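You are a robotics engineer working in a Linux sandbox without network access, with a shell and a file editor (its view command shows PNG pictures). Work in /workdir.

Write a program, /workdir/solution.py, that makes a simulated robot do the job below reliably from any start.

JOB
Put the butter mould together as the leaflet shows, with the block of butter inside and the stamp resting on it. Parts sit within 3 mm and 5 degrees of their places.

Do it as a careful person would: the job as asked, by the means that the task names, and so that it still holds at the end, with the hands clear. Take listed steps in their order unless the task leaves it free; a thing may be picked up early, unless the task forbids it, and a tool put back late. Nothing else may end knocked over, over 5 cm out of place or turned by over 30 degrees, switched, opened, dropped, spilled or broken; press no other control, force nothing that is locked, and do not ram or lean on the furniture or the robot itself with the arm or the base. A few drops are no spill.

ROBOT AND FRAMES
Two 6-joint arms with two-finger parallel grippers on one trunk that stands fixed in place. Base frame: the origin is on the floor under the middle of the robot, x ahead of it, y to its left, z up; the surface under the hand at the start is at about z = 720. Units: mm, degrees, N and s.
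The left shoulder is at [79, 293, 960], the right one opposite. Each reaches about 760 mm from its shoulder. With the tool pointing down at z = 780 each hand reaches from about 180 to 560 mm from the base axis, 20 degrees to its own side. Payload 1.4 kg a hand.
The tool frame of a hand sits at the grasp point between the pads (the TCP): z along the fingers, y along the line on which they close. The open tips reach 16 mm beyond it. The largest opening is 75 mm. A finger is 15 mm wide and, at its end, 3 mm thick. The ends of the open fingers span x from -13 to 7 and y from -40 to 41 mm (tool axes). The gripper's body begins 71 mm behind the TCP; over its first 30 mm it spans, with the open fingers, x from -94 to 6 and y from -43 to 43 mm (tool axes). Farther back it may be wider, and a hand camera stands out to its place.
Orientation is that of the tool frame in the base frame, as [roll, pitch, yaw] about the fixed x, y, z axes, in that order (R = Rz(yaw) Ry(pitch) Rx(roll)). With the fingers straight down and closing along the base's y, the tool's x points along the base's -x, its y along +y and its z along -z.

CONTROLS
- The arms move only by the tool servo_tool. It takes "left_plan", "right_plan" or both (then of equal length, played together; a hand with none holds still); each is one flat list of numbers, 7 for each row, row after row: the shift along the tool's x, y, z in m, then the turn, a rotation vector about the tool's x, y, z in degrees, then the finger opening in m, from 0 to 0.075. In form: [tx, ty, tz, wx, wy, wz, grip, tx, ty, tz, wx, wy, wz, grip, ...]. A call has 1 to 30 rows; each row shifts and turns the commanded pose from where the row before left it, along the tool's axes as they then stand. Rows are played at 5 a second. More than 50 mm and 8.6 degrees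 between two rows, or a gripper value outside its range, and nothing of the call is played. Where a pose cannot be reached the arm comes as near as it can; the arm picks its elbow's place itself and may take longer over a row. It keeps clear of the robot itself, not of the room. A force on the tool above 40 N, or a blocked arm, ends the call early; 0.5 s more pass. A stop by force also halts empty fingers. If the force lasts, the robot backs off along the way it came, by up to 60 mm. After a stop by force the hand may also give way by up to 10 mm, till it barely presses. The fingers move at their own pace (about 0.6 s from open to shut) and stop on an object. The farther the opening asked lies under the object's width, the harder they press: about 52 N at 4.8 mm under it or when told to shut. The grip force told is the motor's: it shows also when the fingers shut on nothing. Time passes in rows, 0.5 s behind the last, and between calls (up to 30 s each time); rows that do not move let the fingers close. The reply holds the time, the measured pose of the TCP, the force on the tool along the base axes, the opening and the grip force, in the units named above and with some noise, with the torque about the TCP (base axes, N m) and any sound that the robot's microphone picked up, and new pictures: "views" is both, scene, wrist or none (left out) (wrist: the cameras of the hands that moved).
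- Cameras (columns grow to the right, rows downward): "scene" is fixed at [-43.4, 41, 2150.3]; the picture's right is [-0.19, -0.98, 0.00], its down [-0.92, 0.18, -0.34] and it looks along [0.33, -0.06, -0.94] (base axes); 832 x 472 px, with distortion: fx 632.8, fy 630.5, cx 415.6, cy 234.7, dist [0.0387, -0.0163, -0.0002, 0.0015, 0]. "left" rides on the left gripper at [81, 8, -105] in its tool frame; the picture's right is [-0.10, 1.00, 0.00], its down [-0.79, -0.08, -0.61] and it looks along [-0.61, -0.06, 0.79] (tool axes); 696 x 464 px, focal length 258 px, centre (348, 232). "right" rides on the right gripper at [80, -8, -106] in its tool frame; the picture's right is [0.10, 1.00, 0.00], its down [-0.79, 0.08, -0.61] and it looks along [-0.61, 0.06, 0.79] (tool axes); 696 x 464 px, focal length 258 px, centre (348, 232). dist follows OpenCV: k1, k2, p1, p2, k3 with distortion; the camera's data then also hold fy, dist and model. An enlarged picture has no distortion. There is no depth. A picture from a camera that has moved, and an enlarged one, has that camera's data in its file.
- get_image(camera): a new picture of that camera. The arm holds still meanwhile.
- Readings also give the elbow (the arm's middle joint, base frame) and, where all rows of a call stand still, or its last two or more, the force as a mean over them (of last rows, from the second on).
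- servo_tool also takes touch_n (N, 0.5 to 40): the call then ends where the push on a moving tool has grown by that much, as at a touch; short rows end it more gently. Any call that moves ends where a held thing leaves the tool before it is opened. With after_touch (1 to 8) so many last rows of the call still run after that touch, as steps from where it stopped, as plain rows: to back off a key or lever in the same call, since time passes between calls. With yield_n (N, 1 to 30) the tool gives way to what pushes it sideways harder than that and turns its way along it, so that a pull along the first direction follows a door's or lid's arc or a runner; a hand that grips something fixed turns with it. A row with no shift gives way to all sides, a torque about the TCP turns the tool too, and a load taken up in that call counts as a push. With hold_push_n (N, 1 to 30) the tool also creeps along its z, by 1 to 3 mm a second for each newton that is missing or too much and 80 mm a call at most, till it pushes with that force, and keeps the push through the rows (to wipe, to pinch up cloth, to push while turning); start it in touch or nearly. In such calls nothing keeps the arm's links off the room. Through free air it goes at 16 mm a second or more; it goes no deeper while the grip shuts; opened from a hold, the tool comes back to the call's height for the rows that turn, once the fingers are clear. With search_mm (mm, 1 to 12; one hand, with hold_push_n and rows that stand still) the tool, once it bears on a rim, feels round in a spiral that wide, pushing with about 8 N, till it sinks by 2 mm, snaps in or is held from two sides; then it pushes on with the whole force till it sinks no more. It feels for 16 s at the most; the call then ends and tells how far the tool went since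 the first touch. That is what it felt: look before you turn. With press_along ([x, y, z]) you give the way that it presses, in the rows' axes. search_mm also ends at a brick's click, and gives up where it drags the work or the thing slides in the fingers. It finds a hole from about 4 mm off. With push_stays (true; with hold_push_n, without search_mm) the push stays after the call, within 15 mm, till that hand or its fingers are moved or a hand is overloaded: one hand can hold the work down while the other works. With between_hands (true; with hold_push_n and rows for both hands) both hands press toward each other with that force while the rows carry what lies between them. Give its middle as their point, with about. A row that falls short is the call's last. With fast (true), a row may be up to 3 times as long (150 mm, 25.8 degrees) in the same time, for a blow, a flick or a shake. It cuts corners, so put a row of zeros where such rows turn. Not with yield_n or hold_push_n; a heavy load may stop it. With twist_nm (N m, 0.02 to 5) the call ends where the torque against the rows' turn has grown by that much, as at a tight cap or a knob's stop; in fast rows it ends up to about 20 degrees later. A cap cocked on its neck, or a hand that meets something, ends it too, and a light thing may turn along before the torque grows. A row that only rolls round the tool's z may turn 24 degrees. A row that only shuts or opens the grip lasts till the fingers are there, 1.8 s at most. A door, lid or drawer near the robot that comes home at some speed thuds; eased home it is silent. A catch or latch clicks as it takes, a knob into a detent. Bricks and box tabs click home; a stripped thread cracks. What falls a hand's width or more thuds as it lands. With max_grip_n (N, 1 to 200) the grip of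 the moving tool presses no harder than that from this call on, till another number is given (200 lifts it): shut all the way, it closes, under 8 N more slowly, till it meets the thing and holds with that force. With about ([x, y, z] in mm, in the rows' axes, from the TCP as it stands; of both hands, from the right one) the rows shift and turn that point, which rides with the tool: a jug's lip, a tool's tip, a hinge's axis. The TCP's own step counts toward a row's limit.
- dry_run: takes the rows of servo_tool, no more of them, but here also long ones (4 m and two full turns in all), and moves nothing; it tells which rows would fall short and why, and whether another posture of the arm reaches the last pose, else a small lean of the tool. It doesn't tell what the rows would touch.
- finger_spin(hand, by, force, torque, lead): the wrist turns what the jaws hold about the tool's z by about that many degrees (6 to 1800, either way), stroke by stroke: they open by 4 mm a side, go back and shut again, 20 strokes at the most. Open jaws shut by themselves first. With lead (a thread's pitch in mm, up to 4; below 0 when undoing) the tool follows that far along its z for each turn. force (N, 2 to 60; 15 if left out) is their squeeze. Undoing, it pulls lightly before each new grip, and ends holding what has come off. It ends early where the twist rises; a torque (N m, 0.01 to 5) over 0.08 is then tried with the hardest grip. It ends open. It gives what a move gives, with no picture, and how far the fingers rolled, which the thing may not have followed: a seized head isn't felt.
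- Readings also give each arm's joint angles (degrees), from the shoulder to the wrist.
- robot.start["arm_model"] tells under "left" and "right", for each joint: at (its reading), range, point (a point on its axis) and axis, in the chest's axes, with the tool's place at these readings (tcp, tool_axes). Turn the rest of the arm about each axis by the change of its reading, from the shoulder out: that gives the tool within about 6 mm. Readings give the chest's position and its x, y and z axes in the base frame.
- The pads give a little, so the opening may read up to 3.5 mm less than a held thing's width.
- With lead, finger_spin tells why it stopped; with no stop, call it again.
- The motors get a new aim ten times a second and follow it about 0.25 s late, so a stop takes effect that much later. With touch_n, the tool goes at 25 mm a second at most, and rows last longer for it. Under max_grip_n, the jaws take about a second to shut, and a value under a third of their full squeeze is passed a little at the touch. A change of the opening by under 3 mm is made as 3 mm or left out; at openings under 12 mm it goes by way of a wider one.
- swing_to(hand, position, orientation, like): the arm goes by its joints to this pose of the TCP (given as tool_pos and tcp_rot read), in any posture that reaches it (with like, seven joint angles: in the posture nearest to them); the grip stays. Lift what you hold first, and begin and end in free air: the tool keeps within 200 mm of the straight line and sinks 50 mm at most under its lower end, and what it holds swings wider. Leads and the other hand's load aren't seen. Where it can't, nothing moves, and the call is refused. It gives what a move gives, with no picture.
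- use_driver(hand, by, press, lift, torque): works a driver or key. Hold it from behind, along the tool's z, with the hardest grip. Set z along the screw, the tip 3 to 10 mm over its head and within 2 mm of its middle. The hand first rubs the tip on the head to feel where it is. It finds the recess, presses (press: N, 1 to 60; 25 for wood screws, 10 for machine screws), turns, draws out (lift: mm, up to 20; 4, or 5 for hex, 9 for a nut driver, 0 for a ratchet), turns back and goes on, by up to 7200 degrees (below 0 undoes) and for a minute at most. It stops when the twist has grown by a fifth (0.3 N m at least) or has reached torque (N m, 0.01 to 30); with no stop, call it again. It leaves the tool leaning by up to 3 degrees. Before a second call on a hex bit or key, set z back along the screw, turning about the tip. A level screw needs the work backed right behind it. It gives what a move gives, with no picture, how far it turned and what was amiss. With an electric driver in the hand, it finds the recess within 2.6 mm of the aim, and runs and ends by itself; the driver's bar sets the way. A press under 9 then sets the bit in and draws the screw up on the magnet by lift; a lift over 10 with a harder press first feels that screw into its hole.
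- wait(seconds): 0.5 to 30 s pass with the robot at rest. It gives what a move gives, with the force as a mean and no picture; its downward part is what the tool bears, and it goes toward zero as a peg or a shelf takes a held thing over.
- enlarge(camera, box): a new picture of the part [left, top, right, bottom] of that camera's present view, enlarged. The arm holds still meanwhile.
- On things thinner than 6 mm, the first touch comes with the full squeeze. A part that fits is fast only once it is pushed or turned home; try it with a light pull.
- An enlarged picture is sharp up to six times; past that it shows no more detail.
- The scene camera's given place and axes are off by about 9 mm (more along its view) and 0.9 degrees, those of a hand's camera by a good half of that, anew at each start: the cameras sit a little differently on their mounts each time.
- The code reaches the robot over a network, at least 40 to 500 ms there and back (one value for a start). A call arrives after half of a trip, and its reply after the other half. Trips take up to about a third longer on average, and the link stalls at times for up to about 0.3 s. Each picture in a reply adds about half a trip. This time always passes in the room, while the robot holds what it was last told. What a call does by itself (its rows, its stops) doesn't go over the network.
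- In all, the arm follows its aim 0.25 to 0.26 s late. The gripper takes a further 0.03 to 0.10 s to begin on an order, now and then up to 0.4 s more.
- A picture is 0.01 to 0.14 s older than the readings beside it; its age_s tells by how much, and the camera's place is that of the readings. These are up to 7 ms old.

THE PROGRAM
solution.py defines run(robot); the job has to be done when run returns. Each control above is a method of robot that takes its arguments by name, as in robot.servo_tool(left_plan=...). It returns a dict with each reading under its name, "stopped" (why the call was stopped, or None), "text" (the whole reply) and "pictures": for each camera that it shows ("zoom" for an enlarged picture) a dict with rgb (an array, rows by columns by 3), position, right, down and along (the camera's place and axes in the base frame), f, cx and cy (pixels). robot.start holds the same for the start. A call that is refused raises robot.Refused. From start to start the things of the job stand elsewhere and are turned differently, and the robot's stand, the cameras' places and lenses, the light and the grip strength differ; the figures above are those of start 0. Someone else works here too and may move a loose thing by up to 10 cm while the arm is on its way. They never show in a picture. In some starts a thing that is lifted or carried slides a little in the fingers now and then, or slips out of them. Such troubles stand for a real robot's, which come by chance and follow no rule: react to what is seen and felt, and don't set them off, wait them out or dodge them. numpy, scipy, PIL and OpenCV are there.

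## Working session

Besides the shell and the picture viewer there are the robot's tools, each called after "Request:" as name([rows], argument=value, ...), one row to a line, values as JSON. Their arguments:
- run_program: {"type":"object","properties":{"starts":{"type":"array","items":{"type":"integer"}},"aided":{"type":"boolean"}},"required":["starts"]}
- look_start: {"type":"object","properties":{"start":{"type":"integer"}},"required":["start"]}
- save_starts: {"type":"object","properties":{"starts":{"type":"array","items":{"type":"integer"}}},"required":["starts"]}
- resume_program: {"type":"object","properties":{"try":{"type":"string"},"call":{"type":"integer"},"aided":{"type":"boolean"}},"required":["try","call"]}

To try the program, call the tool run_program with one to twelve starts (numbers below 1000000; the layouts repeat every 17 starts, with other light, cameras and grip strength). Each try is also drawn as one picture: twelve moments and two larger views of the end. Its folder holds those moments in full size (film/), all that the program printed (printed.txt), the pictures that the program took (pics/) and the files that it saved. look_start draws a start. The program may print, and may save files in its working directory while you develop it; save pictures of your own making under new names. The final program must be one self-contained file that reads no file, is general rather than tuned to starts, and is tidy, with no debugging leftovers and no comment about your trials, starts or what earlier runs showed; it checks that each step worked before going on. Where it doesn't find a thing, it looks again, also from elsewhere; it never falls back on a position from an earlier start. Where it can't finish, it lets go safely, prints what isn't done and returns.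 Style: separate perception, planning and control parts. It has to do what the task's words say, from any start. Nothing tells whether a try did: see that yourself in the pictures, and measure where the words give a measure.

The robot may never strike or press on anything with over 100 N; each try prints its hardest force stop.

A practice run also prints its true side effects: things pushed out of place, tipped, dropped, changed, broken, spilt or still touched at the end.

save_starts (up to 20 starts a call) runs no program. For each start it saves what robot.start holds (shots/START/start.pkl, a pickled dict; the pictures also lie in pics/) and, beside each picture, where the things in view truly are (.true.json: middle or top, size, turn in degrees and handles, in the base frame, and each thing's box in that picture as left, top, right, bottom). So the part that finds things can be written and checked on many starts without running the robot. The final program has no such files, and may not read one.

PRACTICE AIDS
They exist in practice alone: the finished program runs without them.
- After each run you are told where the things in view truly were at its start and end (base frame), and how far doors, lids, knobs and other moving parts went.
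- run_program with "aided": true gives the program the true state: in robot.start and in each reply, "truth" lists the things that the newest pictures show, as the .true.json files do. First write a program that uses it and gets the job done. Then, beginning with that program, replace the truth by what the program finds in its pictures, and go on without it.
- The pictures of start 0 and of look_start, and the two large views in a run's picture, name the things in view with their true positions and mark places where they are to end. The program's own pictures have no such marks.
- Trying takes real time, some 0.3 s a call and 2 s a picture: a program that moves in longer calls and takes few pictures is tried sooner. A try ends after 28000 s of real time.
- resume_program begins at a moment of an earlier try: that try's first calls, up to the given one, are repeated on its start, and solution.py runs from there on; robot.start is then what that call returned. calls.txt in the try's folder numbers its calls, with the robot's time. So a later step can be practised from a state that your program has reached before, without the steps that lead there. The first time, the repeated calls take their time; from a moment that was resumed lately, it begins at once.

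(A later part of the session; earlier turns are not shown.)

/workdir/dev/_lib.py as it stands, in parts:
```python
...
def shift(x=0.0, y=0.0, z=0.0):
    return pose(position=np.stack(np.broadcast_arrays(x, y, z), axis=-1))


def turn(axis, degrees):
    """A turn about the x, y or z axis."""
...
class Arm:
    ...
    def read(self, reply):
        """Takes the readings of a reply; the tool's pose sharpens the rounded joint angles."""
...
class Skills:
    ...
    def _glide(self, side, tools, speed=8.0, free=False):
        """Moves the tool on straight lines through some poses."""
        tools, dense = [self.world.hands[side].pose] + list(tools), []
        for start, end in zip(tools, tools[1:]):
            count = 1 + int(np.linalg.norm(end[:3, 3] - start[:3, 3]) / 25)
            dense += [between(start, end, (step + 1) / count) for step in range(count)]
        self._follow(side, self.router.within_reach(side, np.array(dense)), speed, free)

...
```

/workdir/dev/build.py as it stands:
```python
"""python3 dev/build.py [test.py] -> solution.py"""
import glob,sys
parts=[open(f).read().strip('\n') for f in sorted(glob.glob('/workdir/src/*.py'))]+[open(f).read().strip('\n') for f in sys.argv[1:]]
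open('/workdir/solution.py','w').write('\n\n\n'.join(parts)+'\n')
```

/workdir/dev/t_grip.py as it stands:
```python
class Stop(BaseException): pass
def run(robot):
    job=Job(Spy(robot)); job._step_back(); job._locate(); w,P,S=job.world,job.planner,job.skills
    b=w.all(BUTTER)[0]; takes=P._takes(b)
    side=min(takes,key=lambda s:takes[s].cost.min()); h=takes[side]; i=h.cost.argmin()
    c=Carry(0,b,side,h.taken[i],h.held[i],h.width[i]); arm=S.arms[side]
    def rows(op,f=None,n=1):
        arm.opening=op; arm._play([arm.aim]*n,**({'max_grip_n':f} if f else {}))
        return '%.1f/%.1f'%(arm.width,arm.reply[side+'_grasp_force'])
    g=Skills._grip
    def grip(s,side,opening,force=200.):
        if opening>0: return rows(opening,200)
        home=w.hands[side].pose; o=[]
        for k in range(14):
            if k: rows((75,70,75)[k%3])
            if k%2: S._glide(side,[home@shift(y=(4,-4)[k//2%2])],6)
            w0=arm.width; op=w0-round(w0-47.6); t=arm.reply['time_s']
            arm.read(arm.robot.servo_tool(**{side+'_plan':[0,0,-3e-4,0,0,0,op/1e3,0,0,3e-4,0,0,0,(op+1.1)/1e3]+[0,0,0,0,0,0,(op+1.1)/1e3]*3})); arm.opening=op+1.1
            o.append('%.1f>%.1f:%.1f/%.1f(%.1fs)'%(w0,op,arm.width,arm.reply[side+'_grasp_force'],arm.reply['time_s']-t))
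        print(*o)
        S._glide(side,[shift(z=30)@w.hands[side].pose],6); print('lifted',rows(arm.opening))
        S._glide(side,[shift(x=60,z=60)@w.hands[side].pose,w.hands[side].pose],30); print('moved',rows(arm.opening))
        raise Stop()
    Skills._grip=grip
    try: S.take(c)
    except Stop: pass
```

Request:
run_program(starts=[0,11,17,34], aided=true)

```text
start 0: the program ran to its end; ended at 103 s after 64 calls; force stops 0; side effects: bm butter is still touched; picture: runs/030_start0/film.png
truly, at the start (base frame, mm): butter mould base middle [416.0, -8.0, 731.0], turned -6.0 degrees; grooved side board middle [656.0, 289.0, 763.0], turned -67.0 degrees; dark end board middle [369.0, 131.0, 758.0], turned -116.0 degrees; grooved side board middle [582.0, 258.0, 763.0], turned -67.0 degrees; dark end board middle [395.0, 185.0, 758.0], turned -116.0 degrees; mould hoop middle [563.0, -204.0, 728.0], turned -105.0 degrees; block of cold butter middle [334.0, -241.0, 753.0], turned 93.0 degrees; butter stamp middle [504.0, -473.0, 749.0], turned 121.0 degrees; short board rack middle [382.0, 158.0, 732.0], turned -26.0 degrees; butter slab middle [358.0, -213.0, 725.0], turned -100.0 degrees; long board rack middle [619.0, 273.0, 732.0], turned -67.0 degrees
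truly, at the end (base frame, mm): butter mould base middle [416.0, -8.0, 731.0], turned -6.0 degrees; grooved side board middle [656.0, 289.0, 763.0], turned -67.0 degrees; dark end board middle [369.0, 131.0, 758.0], turned -116.0 degrees; grooved side board middle [582.0, 258.0, 763.0], turned -67.0 degrees; dark end board middle [395.0, 185.0, 758.0], turned -116.0 degrees; mould hoop middle [563.0, -204.0, 728.0], turned -105.0 degrees; block of cold butter middle [318.0, -242.0, 780.0], turned 93.0 degrees; butter stamp middle [504.0, -473.0, 749.0], turned 121.0 degrees; butter slab middle [358.0, -213.0, 725.0], turned -100.0 degrees; short board rack middle [382.0, 158.0, 732.0], turned -26.0 degrees; long board rack middle [619.0, 273.0, 732.0], turned -67.0 degrees
74.9>47.9:50.0/0.1(2.5s) 70.2>47.2:46.8/8.1(2.1s) 74.9>47.9:47.5/5.8(2.2s) 74.5>47.5:47.2/7.5(2.2s) 70.2>47.2:47.2/8.0(2.5s) 74.9>47.9:48.6/2.9(2.3s) 74.5>47.5:47.2/7.3(2.1s) 69.8>47.8:47.2/7.4(1.1s) 74.9>47.9:47.2/7.0(2.1s) 74.9>47.9:47.5/6.2(2.1s) 70.6>47.6:47.2/7.0(2.2s) 74.9>47.9:47.5/5.6(2.2s) 74.9>47.9:47.5/5.2(2.0s) 69.5>47.5:47.2/8.0(2.1s)
lifted 47.2/7.4
moved 47.2/8.0

start 11: the program ran to its end; ended at 95 s after 65 calls; force stops 0; side effects: bm butter is still touched; picture: runs/030_start11/film.png
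truly, at the start (base frame, mm): butter mould base middle [530.0, -119.0, 731.0], turned -121.0 degrees; grooved side board middle [691.0, 196.0, 763.0], turned -68.0 degrees; dark end board middle [497.0, 142.0, 758.0], turned -91.0 degrees; grooved side board middle [617.0, 165.0, 763.0], turned -68.0 degrees; dark end board middle [498.0, 202.0, 758.0], turned -91.0 degrees; mould hoop middle [605.0, -445.0, 728.0], turned -83.0 degrees; block of cold butter middle [359.0, -274.0, 743.0], turned 88.0 degrees; butter stamp middle [475.0, -516.0, 749.0], turned -91.0 degrees; butter slab middle [444.0, -338.0, 725.0], turned -92.0 degrees; short board rack middle [498.0, 172.0, 732.0], turned -1.0 degrees
truly, at the end (base frame, mm): butter mould base middle [530.0, -119.0, 731.0], turned -121.0 degrees; grooved side board middle [691.0, 196.0, 763.0], turned -68.0 degrees; dark end board middle [497.0, 142.0, 758.0], turned -91.0 degrees; grooved side board middle [617.0, 165.0, 763.0], turned -68.0 degrees; dark end board middle [498.0, 202.0, 758.0], turned -91.0 degrees; mould hoop middle [605.0, -445.0, 728.0], turned -83.0 degrees; block of cold butter middle [346.0, -270.0, 766.0], turned 87.0 degrees; butter stamp middle [475.0, -516.0, 749.0], turned -91.0 degrees; butter slab middle [444.0, -338.0, 725.0], turned -92.0 degrees; short board rack middle [498.0, 172.0, 732.0], turned -1.0 degrees
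74.9>47.9:48.6/2.6(2.2s) 70.7>47.7:48.3/3.6(1.9s) 74.9>47.9:48.6/3.3(1.9s) 74.9>47.9:48.6/2.9(2.0s) 69.5>47.5:48.3/4.2(1.9s) 74.9>47.9:48.6/2.1(1.9s) 74.9>47.9:48.6/2.9(1.9s) 69.5>47.5:48.3/3.7(1.9s) 74.9>47.9:50.2/0.1(2.1s) 74.9>47.9:50.2/0.7(2.1s) 69.9>47.9:50.2/0.1(2.1s) 74.9>47.9:48.6/3.2(1.9s) 74.5>47.5:48.3/3.9(1.9s) 70.3>47.3:47.9/4.3(1.9s)
lifted 47.9/4.1
moved 47.9/4.5

start 17: the program ran to its end; ended at 100 s after 65 calls; force stops 0; side effects: bm butter is still touched; picture: runs/030_start17/film.png
truly, at the start (base frame, mm): butter mould base middle [416.0, -8.0, 731.0], turned -6.0 degrees; grooved side board middle [656.0, 288.0, 763.0], turned -67.0 degrees; dark end board middle [369.0, 131.0, 758.0], turned -116.0 degrees; grooved side board middle [582.0, 258.0, 763.0], turned -67.0 degrees; dark end board middle [395.0, 185.0, 758.0], turned -116.0 degrees; mould hoop middle [563.0, -204.0, 728.0], turned -105.0 degrees; block of cold butter middle [334.0, -241.0, 753.0], turned 93.0 degrees; butter stamp middle [504.0, -473.0, 749.0], turned 121.0 degrees; short board rack middle [382.0, 158.0, 732.0], turned -26.0 degrees; butter slab middle [358.0, -213.0, 725.0], turned -100.0 degrees; long board rack middle [619.0, 273.0, 732.0], turned -67.0 degrees
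truly, at the end (base frame, mm): butter mould base middle [416.0, -8.0, 731.0], turned -6.0 degrees; grooved side board middle [656.0, 288.0, 763.0], turned -67.0 degrees; dark end board middle [369.0, 131.0, 758.0], turned -116.0 degrees; grooved side board middle [582.0, 258.0, 763.0], turned -67.0 degrees; dark end board middle [395.0, 185.0, 758.0], turned -116.0 degrees; mould hoop middle [563.0, -204.0, 728.0], turned -105.0 degrees; block of cold butter middle [336.0, -244.0, 780.0], turned 93.0 degrees; butter stamp middle [504.0, -473.0, 749.0], turned 121.0 degrees; butter slab middle [358.0, -213.0, 725.0], turned -100.0 degrees; short board rack middle [382.0, 158.0, 732.0], turned -26.0 degrees; long board rack middle [619.0, 273.0, 732.0], turned -67.0 degrees
74.9>47.9:47.9/6.1(2.4s) 69.5>47.5:47.5/5.9(2.1s) 74.5>47.5:47.5/5.4(2.1s) 74.5>47.5:47.1/7.3(2.1s) 70.3>47.3:47.1/7.9(2.1s) 74.9>47.9:47.1/6.5(2.1s) 74.9>47.9:47.5/5.1(2.1s) 69.5>47.5:47.1/8.1(2.1s) 74.9>47.9:47.9/6.0(2.0s) 74.9>47.9:47.5/6.1(1.8s) 70.7>47.7:47.5/5.3(2.0s) 74.5>47.5:48.3/3.8(1.8s) 74.9>47.9:48.6/2.4(1.8s) 69.5>47.5:47.1/8.5(2.0s)
lifted 47.1/8.2
moved 47.1/8.5

start 34: the program ran to its end; ended at 98 s after 65 calls; force stops 0; side effects: bm butter is still touched; picture: runs/030_start34/film.png
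truly, at the start (base frame, mm): butter mould base middle [416.0, -8.0, 731.0], turned -6.0 degrees; grooved side board middle [656.0, 288.0, 763.0], turned -67.0 degrees; dark end board middle [369.0, 131.0, 758.0], turned -116.0 degrees; grooved side board middle [582.0, 258.0, 763.0], turned -67.0 degrees; dark end board middle [395.0, 185.0, 758.0], turned -116.0 degrees; mould hoop middle [563.0, -204.0, 728.0], turned -105.0 degrees; block of cold butter middle [334.0, -241.0, 753.0], turned 93.0 degrees; butter stamp middle [504.0, -473.0, 749.0], turned 121.0 degrees; butter slab middle [358.0, -213.0, 725.0], turned -100.0 degrees; short board rack middle [382.0, 158.0, 732.0], turned -26.0 degrees; long board rack middle [619.0, 273.0, 732.0], turned -67.0 degrees
truly, at the end (base frame, mm): butter mould base middle [416.0, -8.0, 731.0], turned -6.0 degrees; grooved side board middle [656.0, 288.0, 763.0], turned -67.0 degrees; dark end board middle [369.0, 131.0, 758.0], turned -116.0 degrees; grooved side board middle [582.0, 258.0, 763.0], turned -67.0 degrees; dark end board middle [395.0, 185.0, 758.0], turned -116.0 degrees; mould hoop middle [563.0, -204.0, 728.0], turned -105.0 degrees; block of cold butter middle [327.0, -241.0, 780.0], turned 93.0 degrees; butter stamp middle [504.0, -473.0, 749.0], turned 121.0 degrees; butter slab middle [358.0, -213.0, 725.0], turned -100.0 degrees; short board rack middle [382.0, 158.0, 732.0], turned -26.0 degrees; long board rack middle [619.0, 273.0, 732.0], turned -67.0 degrees
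75.0>48.0:48.5/1.8(2.3s) 69.5>47.5:48.3/3.0(1.9s) 75.0>48.0:48.5/2.9(1.9s) 74.5>47.5:48.3/3.9(1.9s) 70.4>47.4:48.1/4.2(2.0s) 75.0>48.0:48.5/2.6(2.0s) 74.5>47.5:48.3/3.5(1.9s) 70.2>47.2:48.1/4.8(1.9s) 75.0>48.0:48.5/3.0(2.0s) 74.5>47.5:48.3/3.7(2.0s) 70.2>47.2:48.1/4.7(1.9s) 75.0>48.0:48.5/2.3(2.0s) 74.5>47.5:48.3/4.0(1.9s) 70.4>47.4:48.1/3.7(1.9s)
lifted 48.1/4.1
moved 48.1/3.7
```

```bash
cd /workdir; python3 - <<'E'
s=open('dev/t_grip.py').read()
a=s.index("        if opening>0"); b=s.index("        raise Stop()")
s=s[:a]+'''        if opening>0: return rows(opening,200)
        for tgt,d in ((48.8,0.3),(48.8,0),(48.8,-0.3),(47.8,0.4),(47.8,0.25),(47.8,-0.3)):
            o=[]
            for top in (75,75,58,58,54,54):
                rows(top); w0=arm.width; op=w0-round(w0-tgt)+d; a2=max(op,48.7)
                arm.read(arm.robot.servo_tool(**{side+'_plan':[0,0,-3e-4,0,0,0,op/1e3,0,0,3e-4,0,0,0,a2/1e3]+[0,0,0,0,0,0,a2/1e3]*2})); arm.opening=a2
                o.append('%.1f>%.2f:%.1f/%.1f'%(w0,op,arm.width,arm.reply[side+'_grasp_force']))
            print(tgt,d,*o)
'''+s[b:]
open('dev/t_grip.py','w').write(s)
E
python3 dev/build.py dev/harness.py dev/t_grip.py
```

```text
(no output)
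```

Request:
run_program(starts=[0,11,17], aided=true)

```text
start 0: the program ran to its end; ended at 142 s after 99 calls; force stops 0; side effects: none; picture: runs/031_start0/film.png
truly, at the start (base frame, mm): butter mould base middle [416.0, -8.0, 731.0], turned -6.0 degrees; grooved side board middle [656.0, 289.0, 763.0], turned -67.0 degrees; dark end board middle [369.0, 131.0, 758.0], turned -116.0 degrees; grooved side board middle [582.0, 258.0, 763.0], turned -67.0 degrees; dark end board middle [395.0, 185.0, 758.0], turned -116.0 degrees; mould hoop middle [563.0, -204.0, 728.0], turned -105.0 degrees; block of cold butter middle [334.0, -241.0, 753.0], turned 93.0 degrees; butter stamp middle [504.0, -473.0, 749.0], turned 121.0 degrees; short board rack middle [382.0, 158.0, 732.0], turned -26.0 degrees; butter slab middle [358.0, -213.0, 725.0], turned -100.0 degrees; long board rack middle [619.0, 273.0, 732.0], turned -67.0 degrees
truly, at the end (base frame, mm): butter mould base middle [416.0, -8.0, 731.0], turned -6.0 degrees; grooved side board middle [656.0, 289.0, 763.0], turned -67.0 degrees; dark end board middle [369.0, 131.0, 758.0], turned -116.0 degrees; grooved side board middle [582.0, 258.0, 763.0], turned -67.0 degrees; dark end board middle [395.0, 185.0, 758.0], turned -116.0 degrees; mould hoop middle [563.0, -204.0, 728.0], turned -105.0 degrees; block of cold butter middle [333.0, -241.0, 753.0], turned 93.0 degrees; butter stamp middle [504.0, -473.0, 749.0], turned 121.0 degrees; butter slab middle [358.0, -213.0, 725.0], turned -100.0 degrees; short board rack middle [382.0, 158.0, 732.0], turned -26.0 degrees; long board rack middle [619.0, 273.0, 732.0], turned -67.0 degrees
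48.8 0.3 74.9>49.20:49.3/1.1 74.9>49.20:49.3/1.4 58.3>48.60:48.6/2.2 57.6>48.90:49.0/1.8 54.0>49.30:49.3/2.2 54.4>48.70:48.6/2.2
48.8 0 74.9>48.90:49.0/1.9 74.9>48.90:48.6/0.0 57.6>48.60:48.6/0.0 57.6>48.60:48.6/0.1 53.6>48.60:48.6/0.0 53.6>48.60:48.6/0.0
48.8 -0.3 74.5>48.20:48.6/0.0 74.5>48.20:48.6/0.0 57.6>48.30:48.6/0.0 57.6>48.30:48.6/0.0 53.6>48.30:48.6/0.1 53.6>48.30:48.6/0.0
47.8 0.4 74.5>47.90:47.5/0.0 74.5>47.90:47.5/0.1 57.6>48.00:47.5/0.1 57.6>48.00:47.5/0.0 53.6>48.00:47.5/0.0 53.6>48.00:47.5/0.0
47.8 0.25 74.5>47.75:47.5/0.1 74.5>47.75:47.5/0.1 57.6>47.85:47.5/0.0 57.6>47.85:47.5/0.1 53.6>47.85:47.5/0.0 53.6>47.85:47.5/0.1
47.8 -0.3 74.5>47.20:47.5/0.2 74.5>47.20:47.5/0.1 57.6>47.30:47.5/0.0 57.6>47.30:47.5/0.2 53.6>47.30:47.5/0.0 53.6>47.30:47.5/0.0

start 11: the program ran to its end; ended at 135 s after 101 calls; force stops 0; side effects: bm butter broken; picture: runs/031_start11/film.png
truly, at the start (base frame, mm): butter mould base middle [530.0, -119.0, 731.0], turned -121.0 degrees; grooved side board middle [691.0, 196.0, 763.0], turned -68.0 degrees; dark end board middle [497.0, 142.0, 758.0], turned -91.0 degrees; grooved side board middle [617.0, 165.0, 763.0], turned -68.0 degrees; dark end board middle [498.0, 202.0, 758.0], turned -91.0 degrees; mould hoop middle [605.0, -445.0, 728.0], turned -83.0 degrees; block of cold butter middle [359.0, -274.0, 743.0], turned 88.0 degrees; butter stamp middle [475.0, -516.0, 749.0], turned -91.0 degrees; butter slab middle [444.0, -338.0, 725.0], turned -92.0 degrees; short board rack middle [498.0, 172.0, 732.0], turned -1.0 degrees
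truly, at the end (base frame, mm): butter mould base middle [530.0, -119.0, 731.0], turned -121.0 degrees; grooved side board middle [691.0, 196.0, 763.0], turned -68.0 degrees; dark end board middle [497.0, 142.0, 758.0], turned -91.0 degrees; grooved side board middle [617.0, 165.0, 763.0], turned -68.0 degrees; dark end board middle [498.0, 202.0, 758.0], turned -91.0 degrees; mould hoop middle [605.0, -445.0, 728.0], turned -83.0 degrees; block of cold butter middle [357.0, -274.0, 743.0], turned 88.0 degrees; butter stamp middle [475.0, -516.0, 749.0], turned -91.0 degrees; butter slab middle [444.0, -338.0, 725.0], turned -92.0 degrees; short board rack middle [498.0, 172.0, 732.0], turned -1.0 degrees
48.8 0.3 74.9>49.20:49.0/1.6 74.9>49.20:49.0/1.4 58.1>49.40:49.4/0.8 58.5>48.80:48.6/1.9 54.0>49.30:47.9/5.0 54.0>49.30:47.9/4.6
48.8 0 74.9>48.90:49.0/1.2 74.9>48.90:48.6/0.2 57.8>48.80:48.6/0.0 57.8>48.80:48.6/0.2 53.6>48.60:48.6/0.0 53.6>48.60:48.6/0.1
48.8 -0.3 74.9>48.60:48.6/0.1 74.9>48.60:48.6/0.1 57.8>48.50:48.6/0.1 57.8>48.50:48.6/0.1 53.6>48.30:48.6/0.1 53.6>48.30:48.6/0.0
47.8 0.4 74.9>48.30:48.6/0.0 74.9>48.30:48.6/0.0 57.8>48.20:48.6/0.1 57.8>48.20:48.6/0.0 53.6>48.00:47.9/0.0 53.6>48.00:47.9/0.1
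47.8 0.25 74.9>48.15:47.9/0.2 74.9>48.15:47.9/0.1 57.8>48.05:47.9/0.0 57.8>48.05:47.9/0.0 53.6>47.85:47.9/0.0 53.6>47.85:47.9/0.1
47.8 -0.3 74.9>47.60:47.9/0.0 74.9>47.60:47.9/0.0 57.8>47.50:47.9/0.0 57.8>47.50:47.9/0.3 53.6>47.30:47.9/0.0 53.6>47.30:47.9/0.1

start 17: the program ran to its end; ended at 140 s after 99 calls; force stops 0; side effects: none; picture: runs/031_start17/film.png
truly, at the start (base frame, mm): butter mould base middle [416.0, -8.0, 731.0], turned -6.0 degrees; grooved side board middle [656.0, 288.0, 763.0], turned -67.0 degrees; dark end board middle [369.0, 131.0, 758.0], turned -116.0 degrees; grooved side board middle [582.0, 258.0, 763.0], turned -67.0 degrees; dark end board middle [395.0, 185.0, 758.0], turned -116.0 degrees; mould hoop middle [563.0, -204.0, 728.0], turned -105.0 degrees; block of cold butter middle [334.0, -241.0, 753.0], turned 93.0 degrees; butter stamp middle [504.0, -473.0, 749.0], turned 121.0 degrees; short board rack middle [382.0, 158.0, 732.0], turned -26.0 degrees; butter slab middle [358.0, -213.0, 725.0], turned -100.0 degrees; long board rack middle [619.0, 273.0, 732.0], turned -67.0 degrees
truly, at the end (base frame, mm): butter mould base middle [416.0, -8.0, 731.0], turned -6.0 degrees; grooved side board middle [656.0, 288.0, 763.0], turned -67.0 degrees; dark end board middle [369.0, 131.0, 758.0], turned -116.0 degrees; grooved side board middle [582.0, 258.0, 763.0], turned -67.0 degrees; dark end board middle [395.0, 185.0, 758.0], turned -116.0 degrees; mould hoop middle [563.0, -204.0, 728.0], turned -105.0 degrees; block of cold butter middle [332.0, -241.0, 753.0], turned 94.0 degrees; butter stamp middle [504.0, -473.0, 749.0], turned 121.0 degrees; butter slab middle [358.0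, -213.0, 725.0], turned -100.0 degrees; short board rack middle [382.0, 158.0, 732.0], turned -26.0 degrees; long board rack middle [619.0, 273.0, 732.0], turned -67.0 degrees
48.8 0.3 74.9>49.20:49.4/1.4 74.9>49.20:49.4/1.5 58.1>49.40:49.4/1.6 57.4>48.70:49.0/2.1 54.0>49.30:49.0/1.6 54.3>48.60:48.6/2.7
48.8 0 74.9>48.90:49.0/2.0 74.9>48.90:49.4/0.0 58.5>48.50:48.3/0.1 58.5>48.50:48.3/0.1 54.3>48.30:48.3/0.0 54.3>48.30:48.3/0.1
48.8 -0.3 74.9>48.60:49.0/0.0 74.9>48.60:49.0/0.0 58.1>48.80:49.0/0.1 58.1>48.80:49.0/0.0 54.0>48.70:49.0/0.1 54.0>48.70:49.0/0.0
47.8 0.4 74.9>48.30:47.9/0.0 74.9>48.30:47.9/0.0 58.1>48.50:49.0/0.0 58.1>48.50:49.0/0.1 54.0>48.40:47.9/0.0 54.0>48.40:47.9/0.0
47.8 0.25 74.9>48.15:47.9/0.0 74.9>48.15:47.9/0.1 58.1>48.35:47.9/0.0 58.1>48.35:47.9/0.0 54.0>48.25:47.9/0.0 54.0>48.25:47.9/0.0
47.8 -0.3 74.9>47.60:47.9/0.0 74.9>47.60:47.9/0.0 58.1>47.80:47.9/0.0 58.1>47.80:47.9/0.0 54.0>47.70:47.9/0.2 54.0>47.70:47.9/0.0
```

```bash
cd /workdir; python3 - <<'E'
s=open('dev/t_grip.py').read()
a=s.index("        if opening>0"); b=s.index("        raise Stop()")
s=s[:a]+'''        if opening>0: return rows(opening,200)
        home=w.hands[side].pose; o=[]
        def seq(ops):
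            arm.read(arm.robot.servo_tool(**{side+'_plan':[x for op in ops for x in (0,0,0,0,0,0,op/1e3)]})); arm.opening=ops[-1]
            return '%.1f/%.1f'%(arm.width,arm.reply[side+'_grasp_force'])
        for k in range(16):
            top=seq((75,68,73,75))[:4]
            if k%2: S._glide(side,[home@shift(y=(4,-4)[k//2%2])@turn('x',(0,6,-6)[k%3])@turn('z',(0,5,0,-5,0)[k%5])],6)
            o.append(top+'>'+seq((48.45,)*3))
        print(*o)
        seq((75,68,73,75)); S._glide(side,[home],6); print(seq((49.45,)*3))
        S._glide(side,[shift(z=30)@w.hands[side].pose],6); print('lifted',rows(arm.opening))
        S._glide(side,[shift(x=60,z=60)@w.hands[side].pose,w.hands[side].pose],30); print('moved',rows(arm.opening))
'''+s[b:]
s=s.replace("except Stop: pass","except (Stop,Mishap) as e: print(e)")
open('dev/t_grip.py','w').write(s)
E
python3 dev/build.py dev/harness.py dev/t_grip.py
```

```text
(no output)
```

Request:
run_program(starts=[0,11,17,26,19,21], aided=true)

```text
start 0: the program ran to its end; ended at 132 s after 73 calls; force stops 0; side effects: none; picture: runs/032_start0/film.png
truly, at the start (base frame, mm): butter mould base middle [416.0, -8.0, 731.0], turned -6.0 degrees; grooved side board middle [656.0, 289.0, 763.0], turned -67.0 degrees; dark end board middle [369.0, 131.0, 758.0], turned -116.0 degrees; grooved side board middle [582.0, 258.0, 763.0], turned -67.0 degrees; dark end board middle [395.0, 185.0, 758.0], turned -116.0 degrees; mould hoop middle [563.0, -204.0, 728.0], turned -105.0 degrees; block of cold butter middle [334.0, -241.0, 753.0], turned 93.0 degrees; butter stamp middle [504.0, -473.0, 749.0], turned 121.0 degrees; short board rack middle [382.0, 158.0, 732.0], turned -26.0 degrees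; butter slab middle [358.0, -213.0, 725.0], turned -100.0 degrees; long board rack middle [619.0, 273.0, 732.0], turned -67.0 degrees
truly, at the end (base frame, mm): butter mould base middle [416.0, -8.0, 731.0], turned -6.0 degrees; grooved side board middle [656.0, 289.0, 763.0], turned -67.0 degrees; dark end board middle [369.0, 131.0, 758.0], turned -116.0 degrees; grooved side board middle [582.0, 258.0, 763.0], turned -67.0 degrees; dark end board middle [395.0, 185.0, 758.0], turned -116.0 degrees; mould hoop middle [563.0, -204.0, 728.0], turned -105.0 degrees; block of cold butter middle [336.0, -243.0, 753.0], turned 104.0 degrees; butter stamp middle [504.0, -473.0, 749.0], turned 121.0 degrees; butter slab middle [358.0, -213.0, 725.0], turned -100.0 degrees; short board rack middle [382.0, 158.0, 732.0], turned -26.0 degrees; long board rack middle [619.0, 273.0, 732.0], turned -67.0 degrees
73.1>48.6/2.9 72.4>47.5/12.1 72.7>47.9/10.9 73.1>47.2/11.3 73.1>48.6/3.8 73.1>49.0/5.5 73.1>48.2/8.4 73.1>47.9/8.2 73.1>49.0/4.8 73.1>47.9/5.0 72.7>47.5/6.2 74.9>49.3/5.9 73.1>47.9/12.3 73.1>47.9/11.8 72.7>47.9/9.7 73.1>49.0/4.0
49.3/1.9
lifted 49.0/0.2
moved 49.0/0.1

start 11: the program ran to its end; ended at 126 s after 74 calls; force stops 0; side effects: bm butter is still touched; picture: runs/032_start11/film.png
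truly, at the start (base frame, mm): butter mould base middle [530.0, -119.0, 731.0], turned -121.0 degrees; grooved side board middle [691.0, 196.0, 763.0], turned -68.0 degrees; dark end board middle [497.0, 142.0, 758.0], turned -91.0 degrees; grooved side board middle [617.0, 165.0, 763.0], turned -68.0 degrees; dark end board middle [498.0, 202.0, 758.0], turned -91.0 degrees; mould hoop middle [605.0, -445.0, 728.0], turned -83.0 degrees; block of cold butter middle [359.0, -274.0, 743.0], turned 88.0 degrees; butter stamp middle [475.0, -516.0, 749.0], turned -91.0 degrees; butter slab middle [444.0, -338.0, 725.0], turned -92.0 degrees; short board rack middle [498.0, 172.0, 732.0], turned -1.0 degrees
truly, at the end (base frame, mm): butter mould base middle [530.0, -119.0, 731.0], turned -121.0 degrees; grooved side board middle [691.0, 196.0, 763.0], turned -68.0 degrees; dark end board middle [497.0, 142.0, 758.0], turned -91.0 degrees; grooved side board middle [617.0, 165.0, 763.0], turned -68.0 degrees; dark end board middle [498.0, 202.0, 758.0], turned -91.0 degrees; mould hoop middle [605.0, -445.0, 728.0], turned -83.0 degrees; block of cold butter middle [336.0, -276.0, 774.0], turned 89.0 degrees; butter stamp middle [475.0, -516.0, 749.0], turned -91.0 degrees; butter slab middle [444.0, -338.0, 725.0], turned -92.0 degrees; short board rack middle [498.0, 172.0, 732.0], turned -1.0 degrees
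73.0>48.6/2.6 73.0>49.0/6.5 73.0>49.0/6.4 73.0>49.4/8.0 73.0>49.0/7.2 74.9>49.0/5.7 73.0>49.0/5.9 73.0>48.6/4.3 74.9>48.6/6.2 73.0>48.6/3.5 72.6>47.9/6.1 73.0>49.4/9.1 72.6>49.8/5.6 72.6>50.2/9.3 73.0>49.8/8.9 72.6>47.9/5.4
47.9/4.6
lifted 47.9/4.9
moved 47.9/4.8

start 17: the program ran to its end; ended at 131 s after 73 calls; force stops 0; side effects: bm butter broken; picture: runs/032_start17/film.png
truly, at the start (base frame, mm): butter mould base middle [416.0, -8.0, 731.0], turned -6.0 degrees; grooved side board middle [656.0, 288.0, 763.0], turned -67.0 degrees; dark end board middle [369.0, 131.0, 758.0], turned -116.0 degrees; grooved side board middle [582.0, 258.0, 763.0], turned -67.0 degrees; dark end board middle [395.0, 185.0, 758.0], turned -116.0 degrees; mould hoop middle [563.0, -204.0, 728.0], turned -105.0 degrees; block of cold butter middle [334.0, -241.0, 753.0], turned 93.0 degrees; butter stamp middle [504.0, -473.0, 749.0], turned 121.0 degrees; short board rack middle [382.0, 158.0, 732.0], turned -26.0 degrees; butter slab middle [358.0, -213.0, 725.0], turned -100.0 degrees; long board rack middle [619.0, 273.0, 732.0], turned -67.0 degrees
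truly, at the end (base frame, mm): butter mould base middle [416.0, -8.0, 731.0], turned -6.0 degrees; grooved side board middle [656.0, 288.0, 763.0], turned -67.0 degrees; dark end board middle [369.0, 131.0, 758.0], turned -116.0 degrees; grooved side board middle [582.0, 258.0, 763.0], turned -67.0 degrees; dark end board middle [395.0, 185.0, 758.0], turned -116.0 degrees; mould hoop middle [563.0, -204.0, 728.0], turned -105.0 degrees; block of cold butter middle [333.0, -241.0, 753.0], turned 94.0 degrees; butter stamp middle [504.0, -473.0, 749.0], turned 121.0 degrees; butter slab middle [358.0, -213.0, 725.0], turned -100.0 degrees; short board rack middle [382.0, 158.0, 732.0], turned -26.0 degrees; long board rack middle [619.0, 273.0, 732.0], turned -67.0 degrees
73.3>48.6/2.0 72.6>48.6/8.2 72.6>48.3/0.0 73.0>48.3/1.2 73.0>48.3/1.1 73.0>47.9/0.2 73.0>47.9/0.1 73.0>47.9/0.1 73.0>47.9/0.0 73.0>47.9/0.3 73.0>47.9/0.1 73.3>48.3/0.3 73.0>48.3/0.2 73.0>48.3/0.5 73.0>48.3/0.2 74.9>48.6/0.4
49.0/0.1
lifted 49.0/0.1
moved 49.0/0.0

start 26: the program ran to its end; ended at 137 s after 74 calls; force stops 0; side effects: bm butter broken; picture: runs/032_start26/film.png
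truly, at the start (base frame, mm): butter mould base middle [534.0, -118.0, 731.0], turned -110.0 degrees; grooved side board middle [551.0, 132.0, 763.0], turned -101.0 degrees; dark end board middle [332.0, 141.0, 758.0], turned -76.0 degrees; grooved side board middle [472.0, 147.0, 763.0], turned -101.0 degrees; dark end board middle [318.0, 199.0, 758.0], turned -76.0 degrees; mould hoop middle [548.0, -475.0, 728.0], turned 31.0 degrees; block of cold butter middle [298.0, -286.0, 749.0], turned -85.0 degrees; butter stamp middle [364.0, -500.0, 749.0], turned 52.0 degrees; butter slab middle [368.0, -358.0, 725.0], turned -94.0 degrees; short board rack middle [325.0, 170.0, 732.0], turned 14.0 degrees; long board rack middle [511.0, 140.0, 732.0], turned -101.0 degrees; butter mould leaflet middle [786.0, -114.0, 853.0], turned -82.0 degrees
truly, at the end (base frame, mm): butter mould base middle [534.0, -118.0, 731.0], turned -110.0 degrees; grooved side board middle [551.0, 132.0, 763.0], turned -101.0 degrees; dark end board middle [332.0, 141.0, 758.0], turned -76.0 degrees; grooved side board middle [472.0, 147.0, 763.0], turned -101.0 degrees; dark end board middle [318.0, 199.0, 758.0], turned -76.0 degrees; mould hoop middle [548.0, -475.0, 728.0], turned 31.0 degrees; block of cold butter middle [294.0, -282.0, 748.0], turned -83.0 degrees; butter stamp middle [364.0, -500.0, 749.0], turned 52.0 degrees; butter slab middle [369.0, -358.0, 725.0], turned -95.0 degrees; short board rack middle [325.0, 170.0, 732.0], turned 14.0 degrees; long board rack middle [511.0, 140.0, 732.0], turned -101.0 degrees
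73.1>48.5/2.8 72.7>49.1/3.2 73.1>48.7/3.7 74.8>49.8/5.5 72.9>48.7/7.9 72.7>48.7/0.1 72.7>48.5/0.1 72.7>48.7/0.2 72.7>48.7/0.1 72.7>48.7/0.0 72.7>48.7/0.3 72.9>48.7/0.0 72.9>48.7/0.1 72.9>49.4/0.0 73.1>48.1/0.0 73.1>48.1/0.2
48.9/0.0
lifted 48.9/0.0
moved 48.9/0.1

start 19: the program ran to its end; ended at 38 s after 26 calls; force stops 0; side effects: none; picture: runs/032_start19/film.png
truly, at the start (base frame, mm): butter mould base middle [629.0, -29.0, 731.0], turned -108.0 degrees; grooved side board middle [780.0, 175.0, 763.0], turned -167.0 degrees; dark end board middle [510.0, 117.0, 758.0], turned -97.0 degrees; grooved side board middle [762.0, 253.0, 763.0], turned -167.0 degrees; dark end board middle [517.0, 177.0, 758.0], turned -97.0 degrees; mould hoop middle [400.0, -368.0, 728.0], turned 131.0 degrees; block of cold butter middle [364.0, -94.0, 751.0], turned -41.0 degrees; butter stamp middle [207.0, -198.0, 749.0], turned -137.0 degrees; butter slab middle [328.0, -35.0, 725.0], turned -122.0 degrees; short board rack middle [513.0, 147.0, 732.0], turned -7.0 degrees
truly, at the end (base frame, mm): butter mould base middle [629.0, -29.0, 731.0], turned -108.0 degrees; grooved side board middle [780.0, 175.0, 763.0], turned -167.0 degrees; dark end board middle [510.0, 117.0, 758.0], turned -97.0 degrees; grooved side board middle [762.0, 253.0, 763.0], turned -167.0 degrees; dark end board middle [517.0, 177.0, 758.0], turned -97.0 degrees; mould hoop middle [400.0, -368.0, 728.0], turned 131.0 degrees; block of cold butter middle [417.0, -179.0, 743.0], turned -46.0 degrees; butter stamp middle [207.0, -198.0, 749.0], turned -137.0 degrees; butter slab middle [328.0, -35.0, 725.0], turned -122.0 degrees; short board rack middle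 [513.0, 147.0, 732.0], turned -7.0 degrees
the butter is not where it was

start 21: the program ran to its end; ended at 150 s after 74 calls; force stops 0; side effects: bm butter broken; picture: runs/032_start21/film.png
truly, at the start (base frame, mm): butter mould base middle [485.0, 19.0, 731.0], turned 172.0 degrees; grooved side board middle [608.0, 262.0, 763.0], turned -100.0 degrees; dark end board middle [397.0, 165.0, 758.0], turned -58.0 degrees; grooved side board middle [530.0, 276.0, 763.0], turned -100.0 degrees; dark end board middle [366.0, 216.0, 758.0], turned -58.0 degrees; mould hoop middle [553.0, -147.0, 728.0], turned -2.0 degrees; block of cold butter middle [488.0, -282.0, 743.0], turned 58.0 degrees; butter stamp middle [404.0, -434.0, 749.0], turned -43.0 degrees; short board rack middle [382.0, 190.0, 732.0], turned 32.0 degrees; butter slab middle [397.0, -194.0, 725.0], turned -89.0 degrees; long board rack middle [569.0, 269.0, 732.0], turned -100.0 degrees
truly, at the end (base frame, mm): butter mould base middle [485.0, 19.0, 731.0], turned 172.0 degrees; grooved side board middle [608.0, 262.0, 763.0], turned -100.0 degrees; dark end board middle [397.0, 165.0, 758.0], turned -58.0 degrees; grooved side board middle [530.0, 276.0, 763.0], turned -100.0 degrees; dark end board middle [366.0, 216.0, 758.0], turned -58.0 degrees; mould hoop middle [553.0, -147.0, 728.0], turned -2.0 degrees; block of cold butter middle [485.0, -280.0, 743.0], turned 58.0 degrees; butter stamp middle [404.0, -434.0, 749.0], turned -43.0 degrees; butter slab middle [397.0, -194.0, 725.0], turned -89.0 degrees; short board rack middle [382.0, 190.0, 732.0], turned 32.0 degrees; long board rack middle [569.0, 269.0, 732.0], turned -100.0 degrees
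73.0>48.6/2.7 72.6>49.5/5.9 72.6>49.5/5.1 72.6>47.5/7.9 72.6>47.5/7.0 72.6>48.0/8.6 73.0>48.8/4.7 72.8>47.7/5.7 72.8>47.7/5.8 72.8>47.5/5.4 72.6>47.5/6.4 72.8>48.8/7.3 72.8>48.4/0.0 73.0>48.2/0.8 73.0>48.2/0.6 73.0>48.0/0.1
49.1/0.1
lifted 49.1/0.0
moved 49.1/0.1
```

```bash
cd /workdir; cat > dev/t_grip2.py <<'E'
import numpy as np
def run(robot):
    def rows(*ops,**k):
        r=robot.servo_tool(right_plan=[x for op in ops for x in (0,0,0,0,0,0,op/1000)],**k)
        return r['right_grip_width']
    def grid(): 
        d=[rows(op)-op for op in (75,71,67,63,60,57)]; return '%+.2f'%((max(d)+min(d))/2)
    print('start',grid())
    for k in range(2):
        a=rows(40.3+k*0.4,max_grip_n=3); rows(75,max_grip_n=200); g=grid()
        print(a,g,'shut',rows(0),grid())
    rows(0,75); print('one call',grid())
    rows(5,75); print('via 5',grid())
E
cp dev/t_grip2.py solution.py
```

```text
(no output)
```

Request:
run_program(starts=[0,11,26], aided=true)

```text
start 0: the program ran to its end; ended at 62 s after 50 calls; force stops 0; side effects: none; picture: runs/033_start0/film.png
truly, at the start (base frame, mm): butter mould base middle [416.0, -8.0, 731.0], turned -6.0 degrees; grooved side board middle [656.0, 289.0, 763.0], turned -67.0 degrees; dark end board middle [369.0, 131.0, 758.0], turned -116.0 degrees; grooved side board middle [582.0, 258.0, 763.0], turned -67.0 degrees; dark end board middle [395.0, 185.0, 758.0], turned -116.0 degrees; mould hoop middle [563.0, -204.0, 728.0], turned -105.0 degrees; block of cold butter middle [334.0, -241.0, 753.0], turned 93.0 degrees; butter stamp middle [504.0, -473.0, 749.0], turned 121.0 degrees; short board rack middle [382.0, 158.0, 732.0], turned -26.0 degrees; butter slab middle [358.0, -213.0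, 725.0], turned -100.0 degrees; long board rack middle [619.0, 273.0, 732.0], turned -67.0 degrees
truly, at the end (base frame, mm): butter mould base middle [416.0, -8.0, 731.0], turned -6.0 degrees; grooved side board middle [656.0, 289.0, 763.0], turned -67.0 degrees; dark end board middle [369.0, 131.0, 758.0], turned -116.0 degrees; grooved side board middle [582.0, 258.0, 763.0], turned -67.0 degrees; dark end board middle [395.0, 185.0, 758.0], turned -116.0 degrees; mould hoop middle [563.0, -204.0, 728.0], turned -105.0 degrees; block of cold butter middle [334.0, -241.0, 753.0], turned 93.0 degrees; butter stamp middle [504.0, -473.0, 749.0], turned 121.0 degrees; short board rack middle [382.0, 158.0, 732.0], turned -26.0 degrees; butter slab middle [358.0, -213.0, 725.0], turned -100.0 degrees; long board rack middle [619.0, 273.0, 732.0], turned -67.0 degrees
start +0.00
38.9 +0.00 shut 0.0 +0.00
39.2 +0.00 shut 0.0 +0.00
one call +0.00
via 5 -0.00

start 11: the program ran to its end; ended at 61 s after 50 calls; force stops 0; side effects: none; picture: runs/033_start11/film.png
truly, at the start (base frame, mm): butter mould base middle [530.0, -119.0, 731.0], turned -121.0 degrees; grooved side board middle [691.0, 196.0, 763.0], turned -68.0 degrees; dark end board middle [497.0, 142.0, 758.0], turned -91.0 degrees; grooved side board middle [617.0, 165.0, 763.0], turned -68.0 degrees; dark end board middle [498.0, 202.0, 758.0], turned -91.0 degrees; mould hoop middle [605.0, -445.0, 728.0], turned -83.0 degrees; block of cold butter middle [359.0, -274.0, 743.0], turned 88.0 degrees; butter stamp middle [475.0, -516.0, 749.0], turned -91.0 degrees; butter slab middle [444.0, -338.0, 725.0], turned -92.0 degrees; short board rack middle [498.0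, 172.0, 732.0], turned -1.0 degrees
truly, at the end (base frame, mm): butter mould base middle [530.0, -119.0, 731.0], turned -121.0 degrees; grooved side board middle [691.0, 196.0, 763.0], turned -68.0 degrees; dark end board middle [497.0, 142.0, 758.0], turned -91.0 degrees; grooved side board middle [617.0, 165.0, 763.0], turned -68.0 degrees; dark end board middle [498.0, 202.0, 758.0], turned -91.0 degrees; mould hoop middle [605.0, -445.0, 728.0], turned -83.0 degrees; block of cold butter middle [359.0, -274.0, 743.0], turned 88.0 degrees; butter stamp middle [475.0, -516.0, 749.0], turned -91.0 degrees; butter slab middle [444.0, -338.0, 725.0], turned -92.0 degrees; short board rack middle [498.0, 172.0, 732.0], turned -1.0 degrees
start +0.00
39.1 +0.00 shut 0.0 +0.00
41.0 +0.00 shut 0.0 +0.00
one call +0.00
via 5 +0.00

start 26: the program ran to its end; ended at 58 s after 50 calls; force stops 0; side effects: none; picture: runs/033_start26/film.png
truly, at the start (base frame, mm): butter mould base middle [534.0, -118.0, 731.0], turned -110.0 degrees; grooved side board middle [551.0, 132.0, 763.0], turned -101.0 degrees; dark end board middle [332.0, 141.0, 758.0], turned -76.0 degrees; grooved side board middle [472.0, 147.0, 763.0], turned -101.0 degrees; dark end board middle [318.0, 199.0, 758.0], turned -76.0 degrees; mould hoop middle [548.0, -475.0, 728.0], turned 31.0 degrees; block of cold butter middle [298.0, -286.0, 749.0], turned -85.0 degrees; butter stamp middle [364.0, -500.0, 749.0], turned 52.0 degrees; butter slab middle [368.0, -358.0, 725.0], turned -94.0 degrees; short board rack middle [325.0, 170.0, 732.0], turned 14.0 degrees; long board rack middle [511.0, 140.0, 732.0], turned -101.0 degrees; butter mould leaflet middle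 [786.0, -114.0, 853.0], turned -82.0 degrees
truly, at the end (base frame, mm): butter mould base middle [534.0, -118.0, 731.0], turned -110.0 degrees; grooved side board middle [551.0, 132.0, 763.0], turned -101.0 degrees; dark end board middle [332.0, 141.0, 758.0], turned -76.0 degrees; grooved side board middle [472.0, 147.0, 763.0], turned -101.0 degrees; dark end board middle [318.0, 199.0, 758.0], turned -76.0 degrees; mould hoop middle [548.0, -475.0, 728.0], turned 31.0 degrees; block of cold butter middle [298.0, -286.0, 749.0], turned -85.0 degrees; butter stamp middle [364.0, -500.0, 749.0], turned 52.0 degrees; butter slab middle [368.0, -358.0, 725.0], turned -94.0 degrees; short board rack middle [325.0, 170.0, 732.0], turned 14.0 degrees; long board rack middle [511.0, 140.0, 732.0], turned -101.0 degrees; butter mould leaflet middle [786.0, -114.0, 853.0], turned -82.0 degrees
start +0.00
40.9 +0.00 shut 0.0 +0.00
39.1 +0.00 shut 0.0 +0.00
one call -0.25
via 5 +0.00
```

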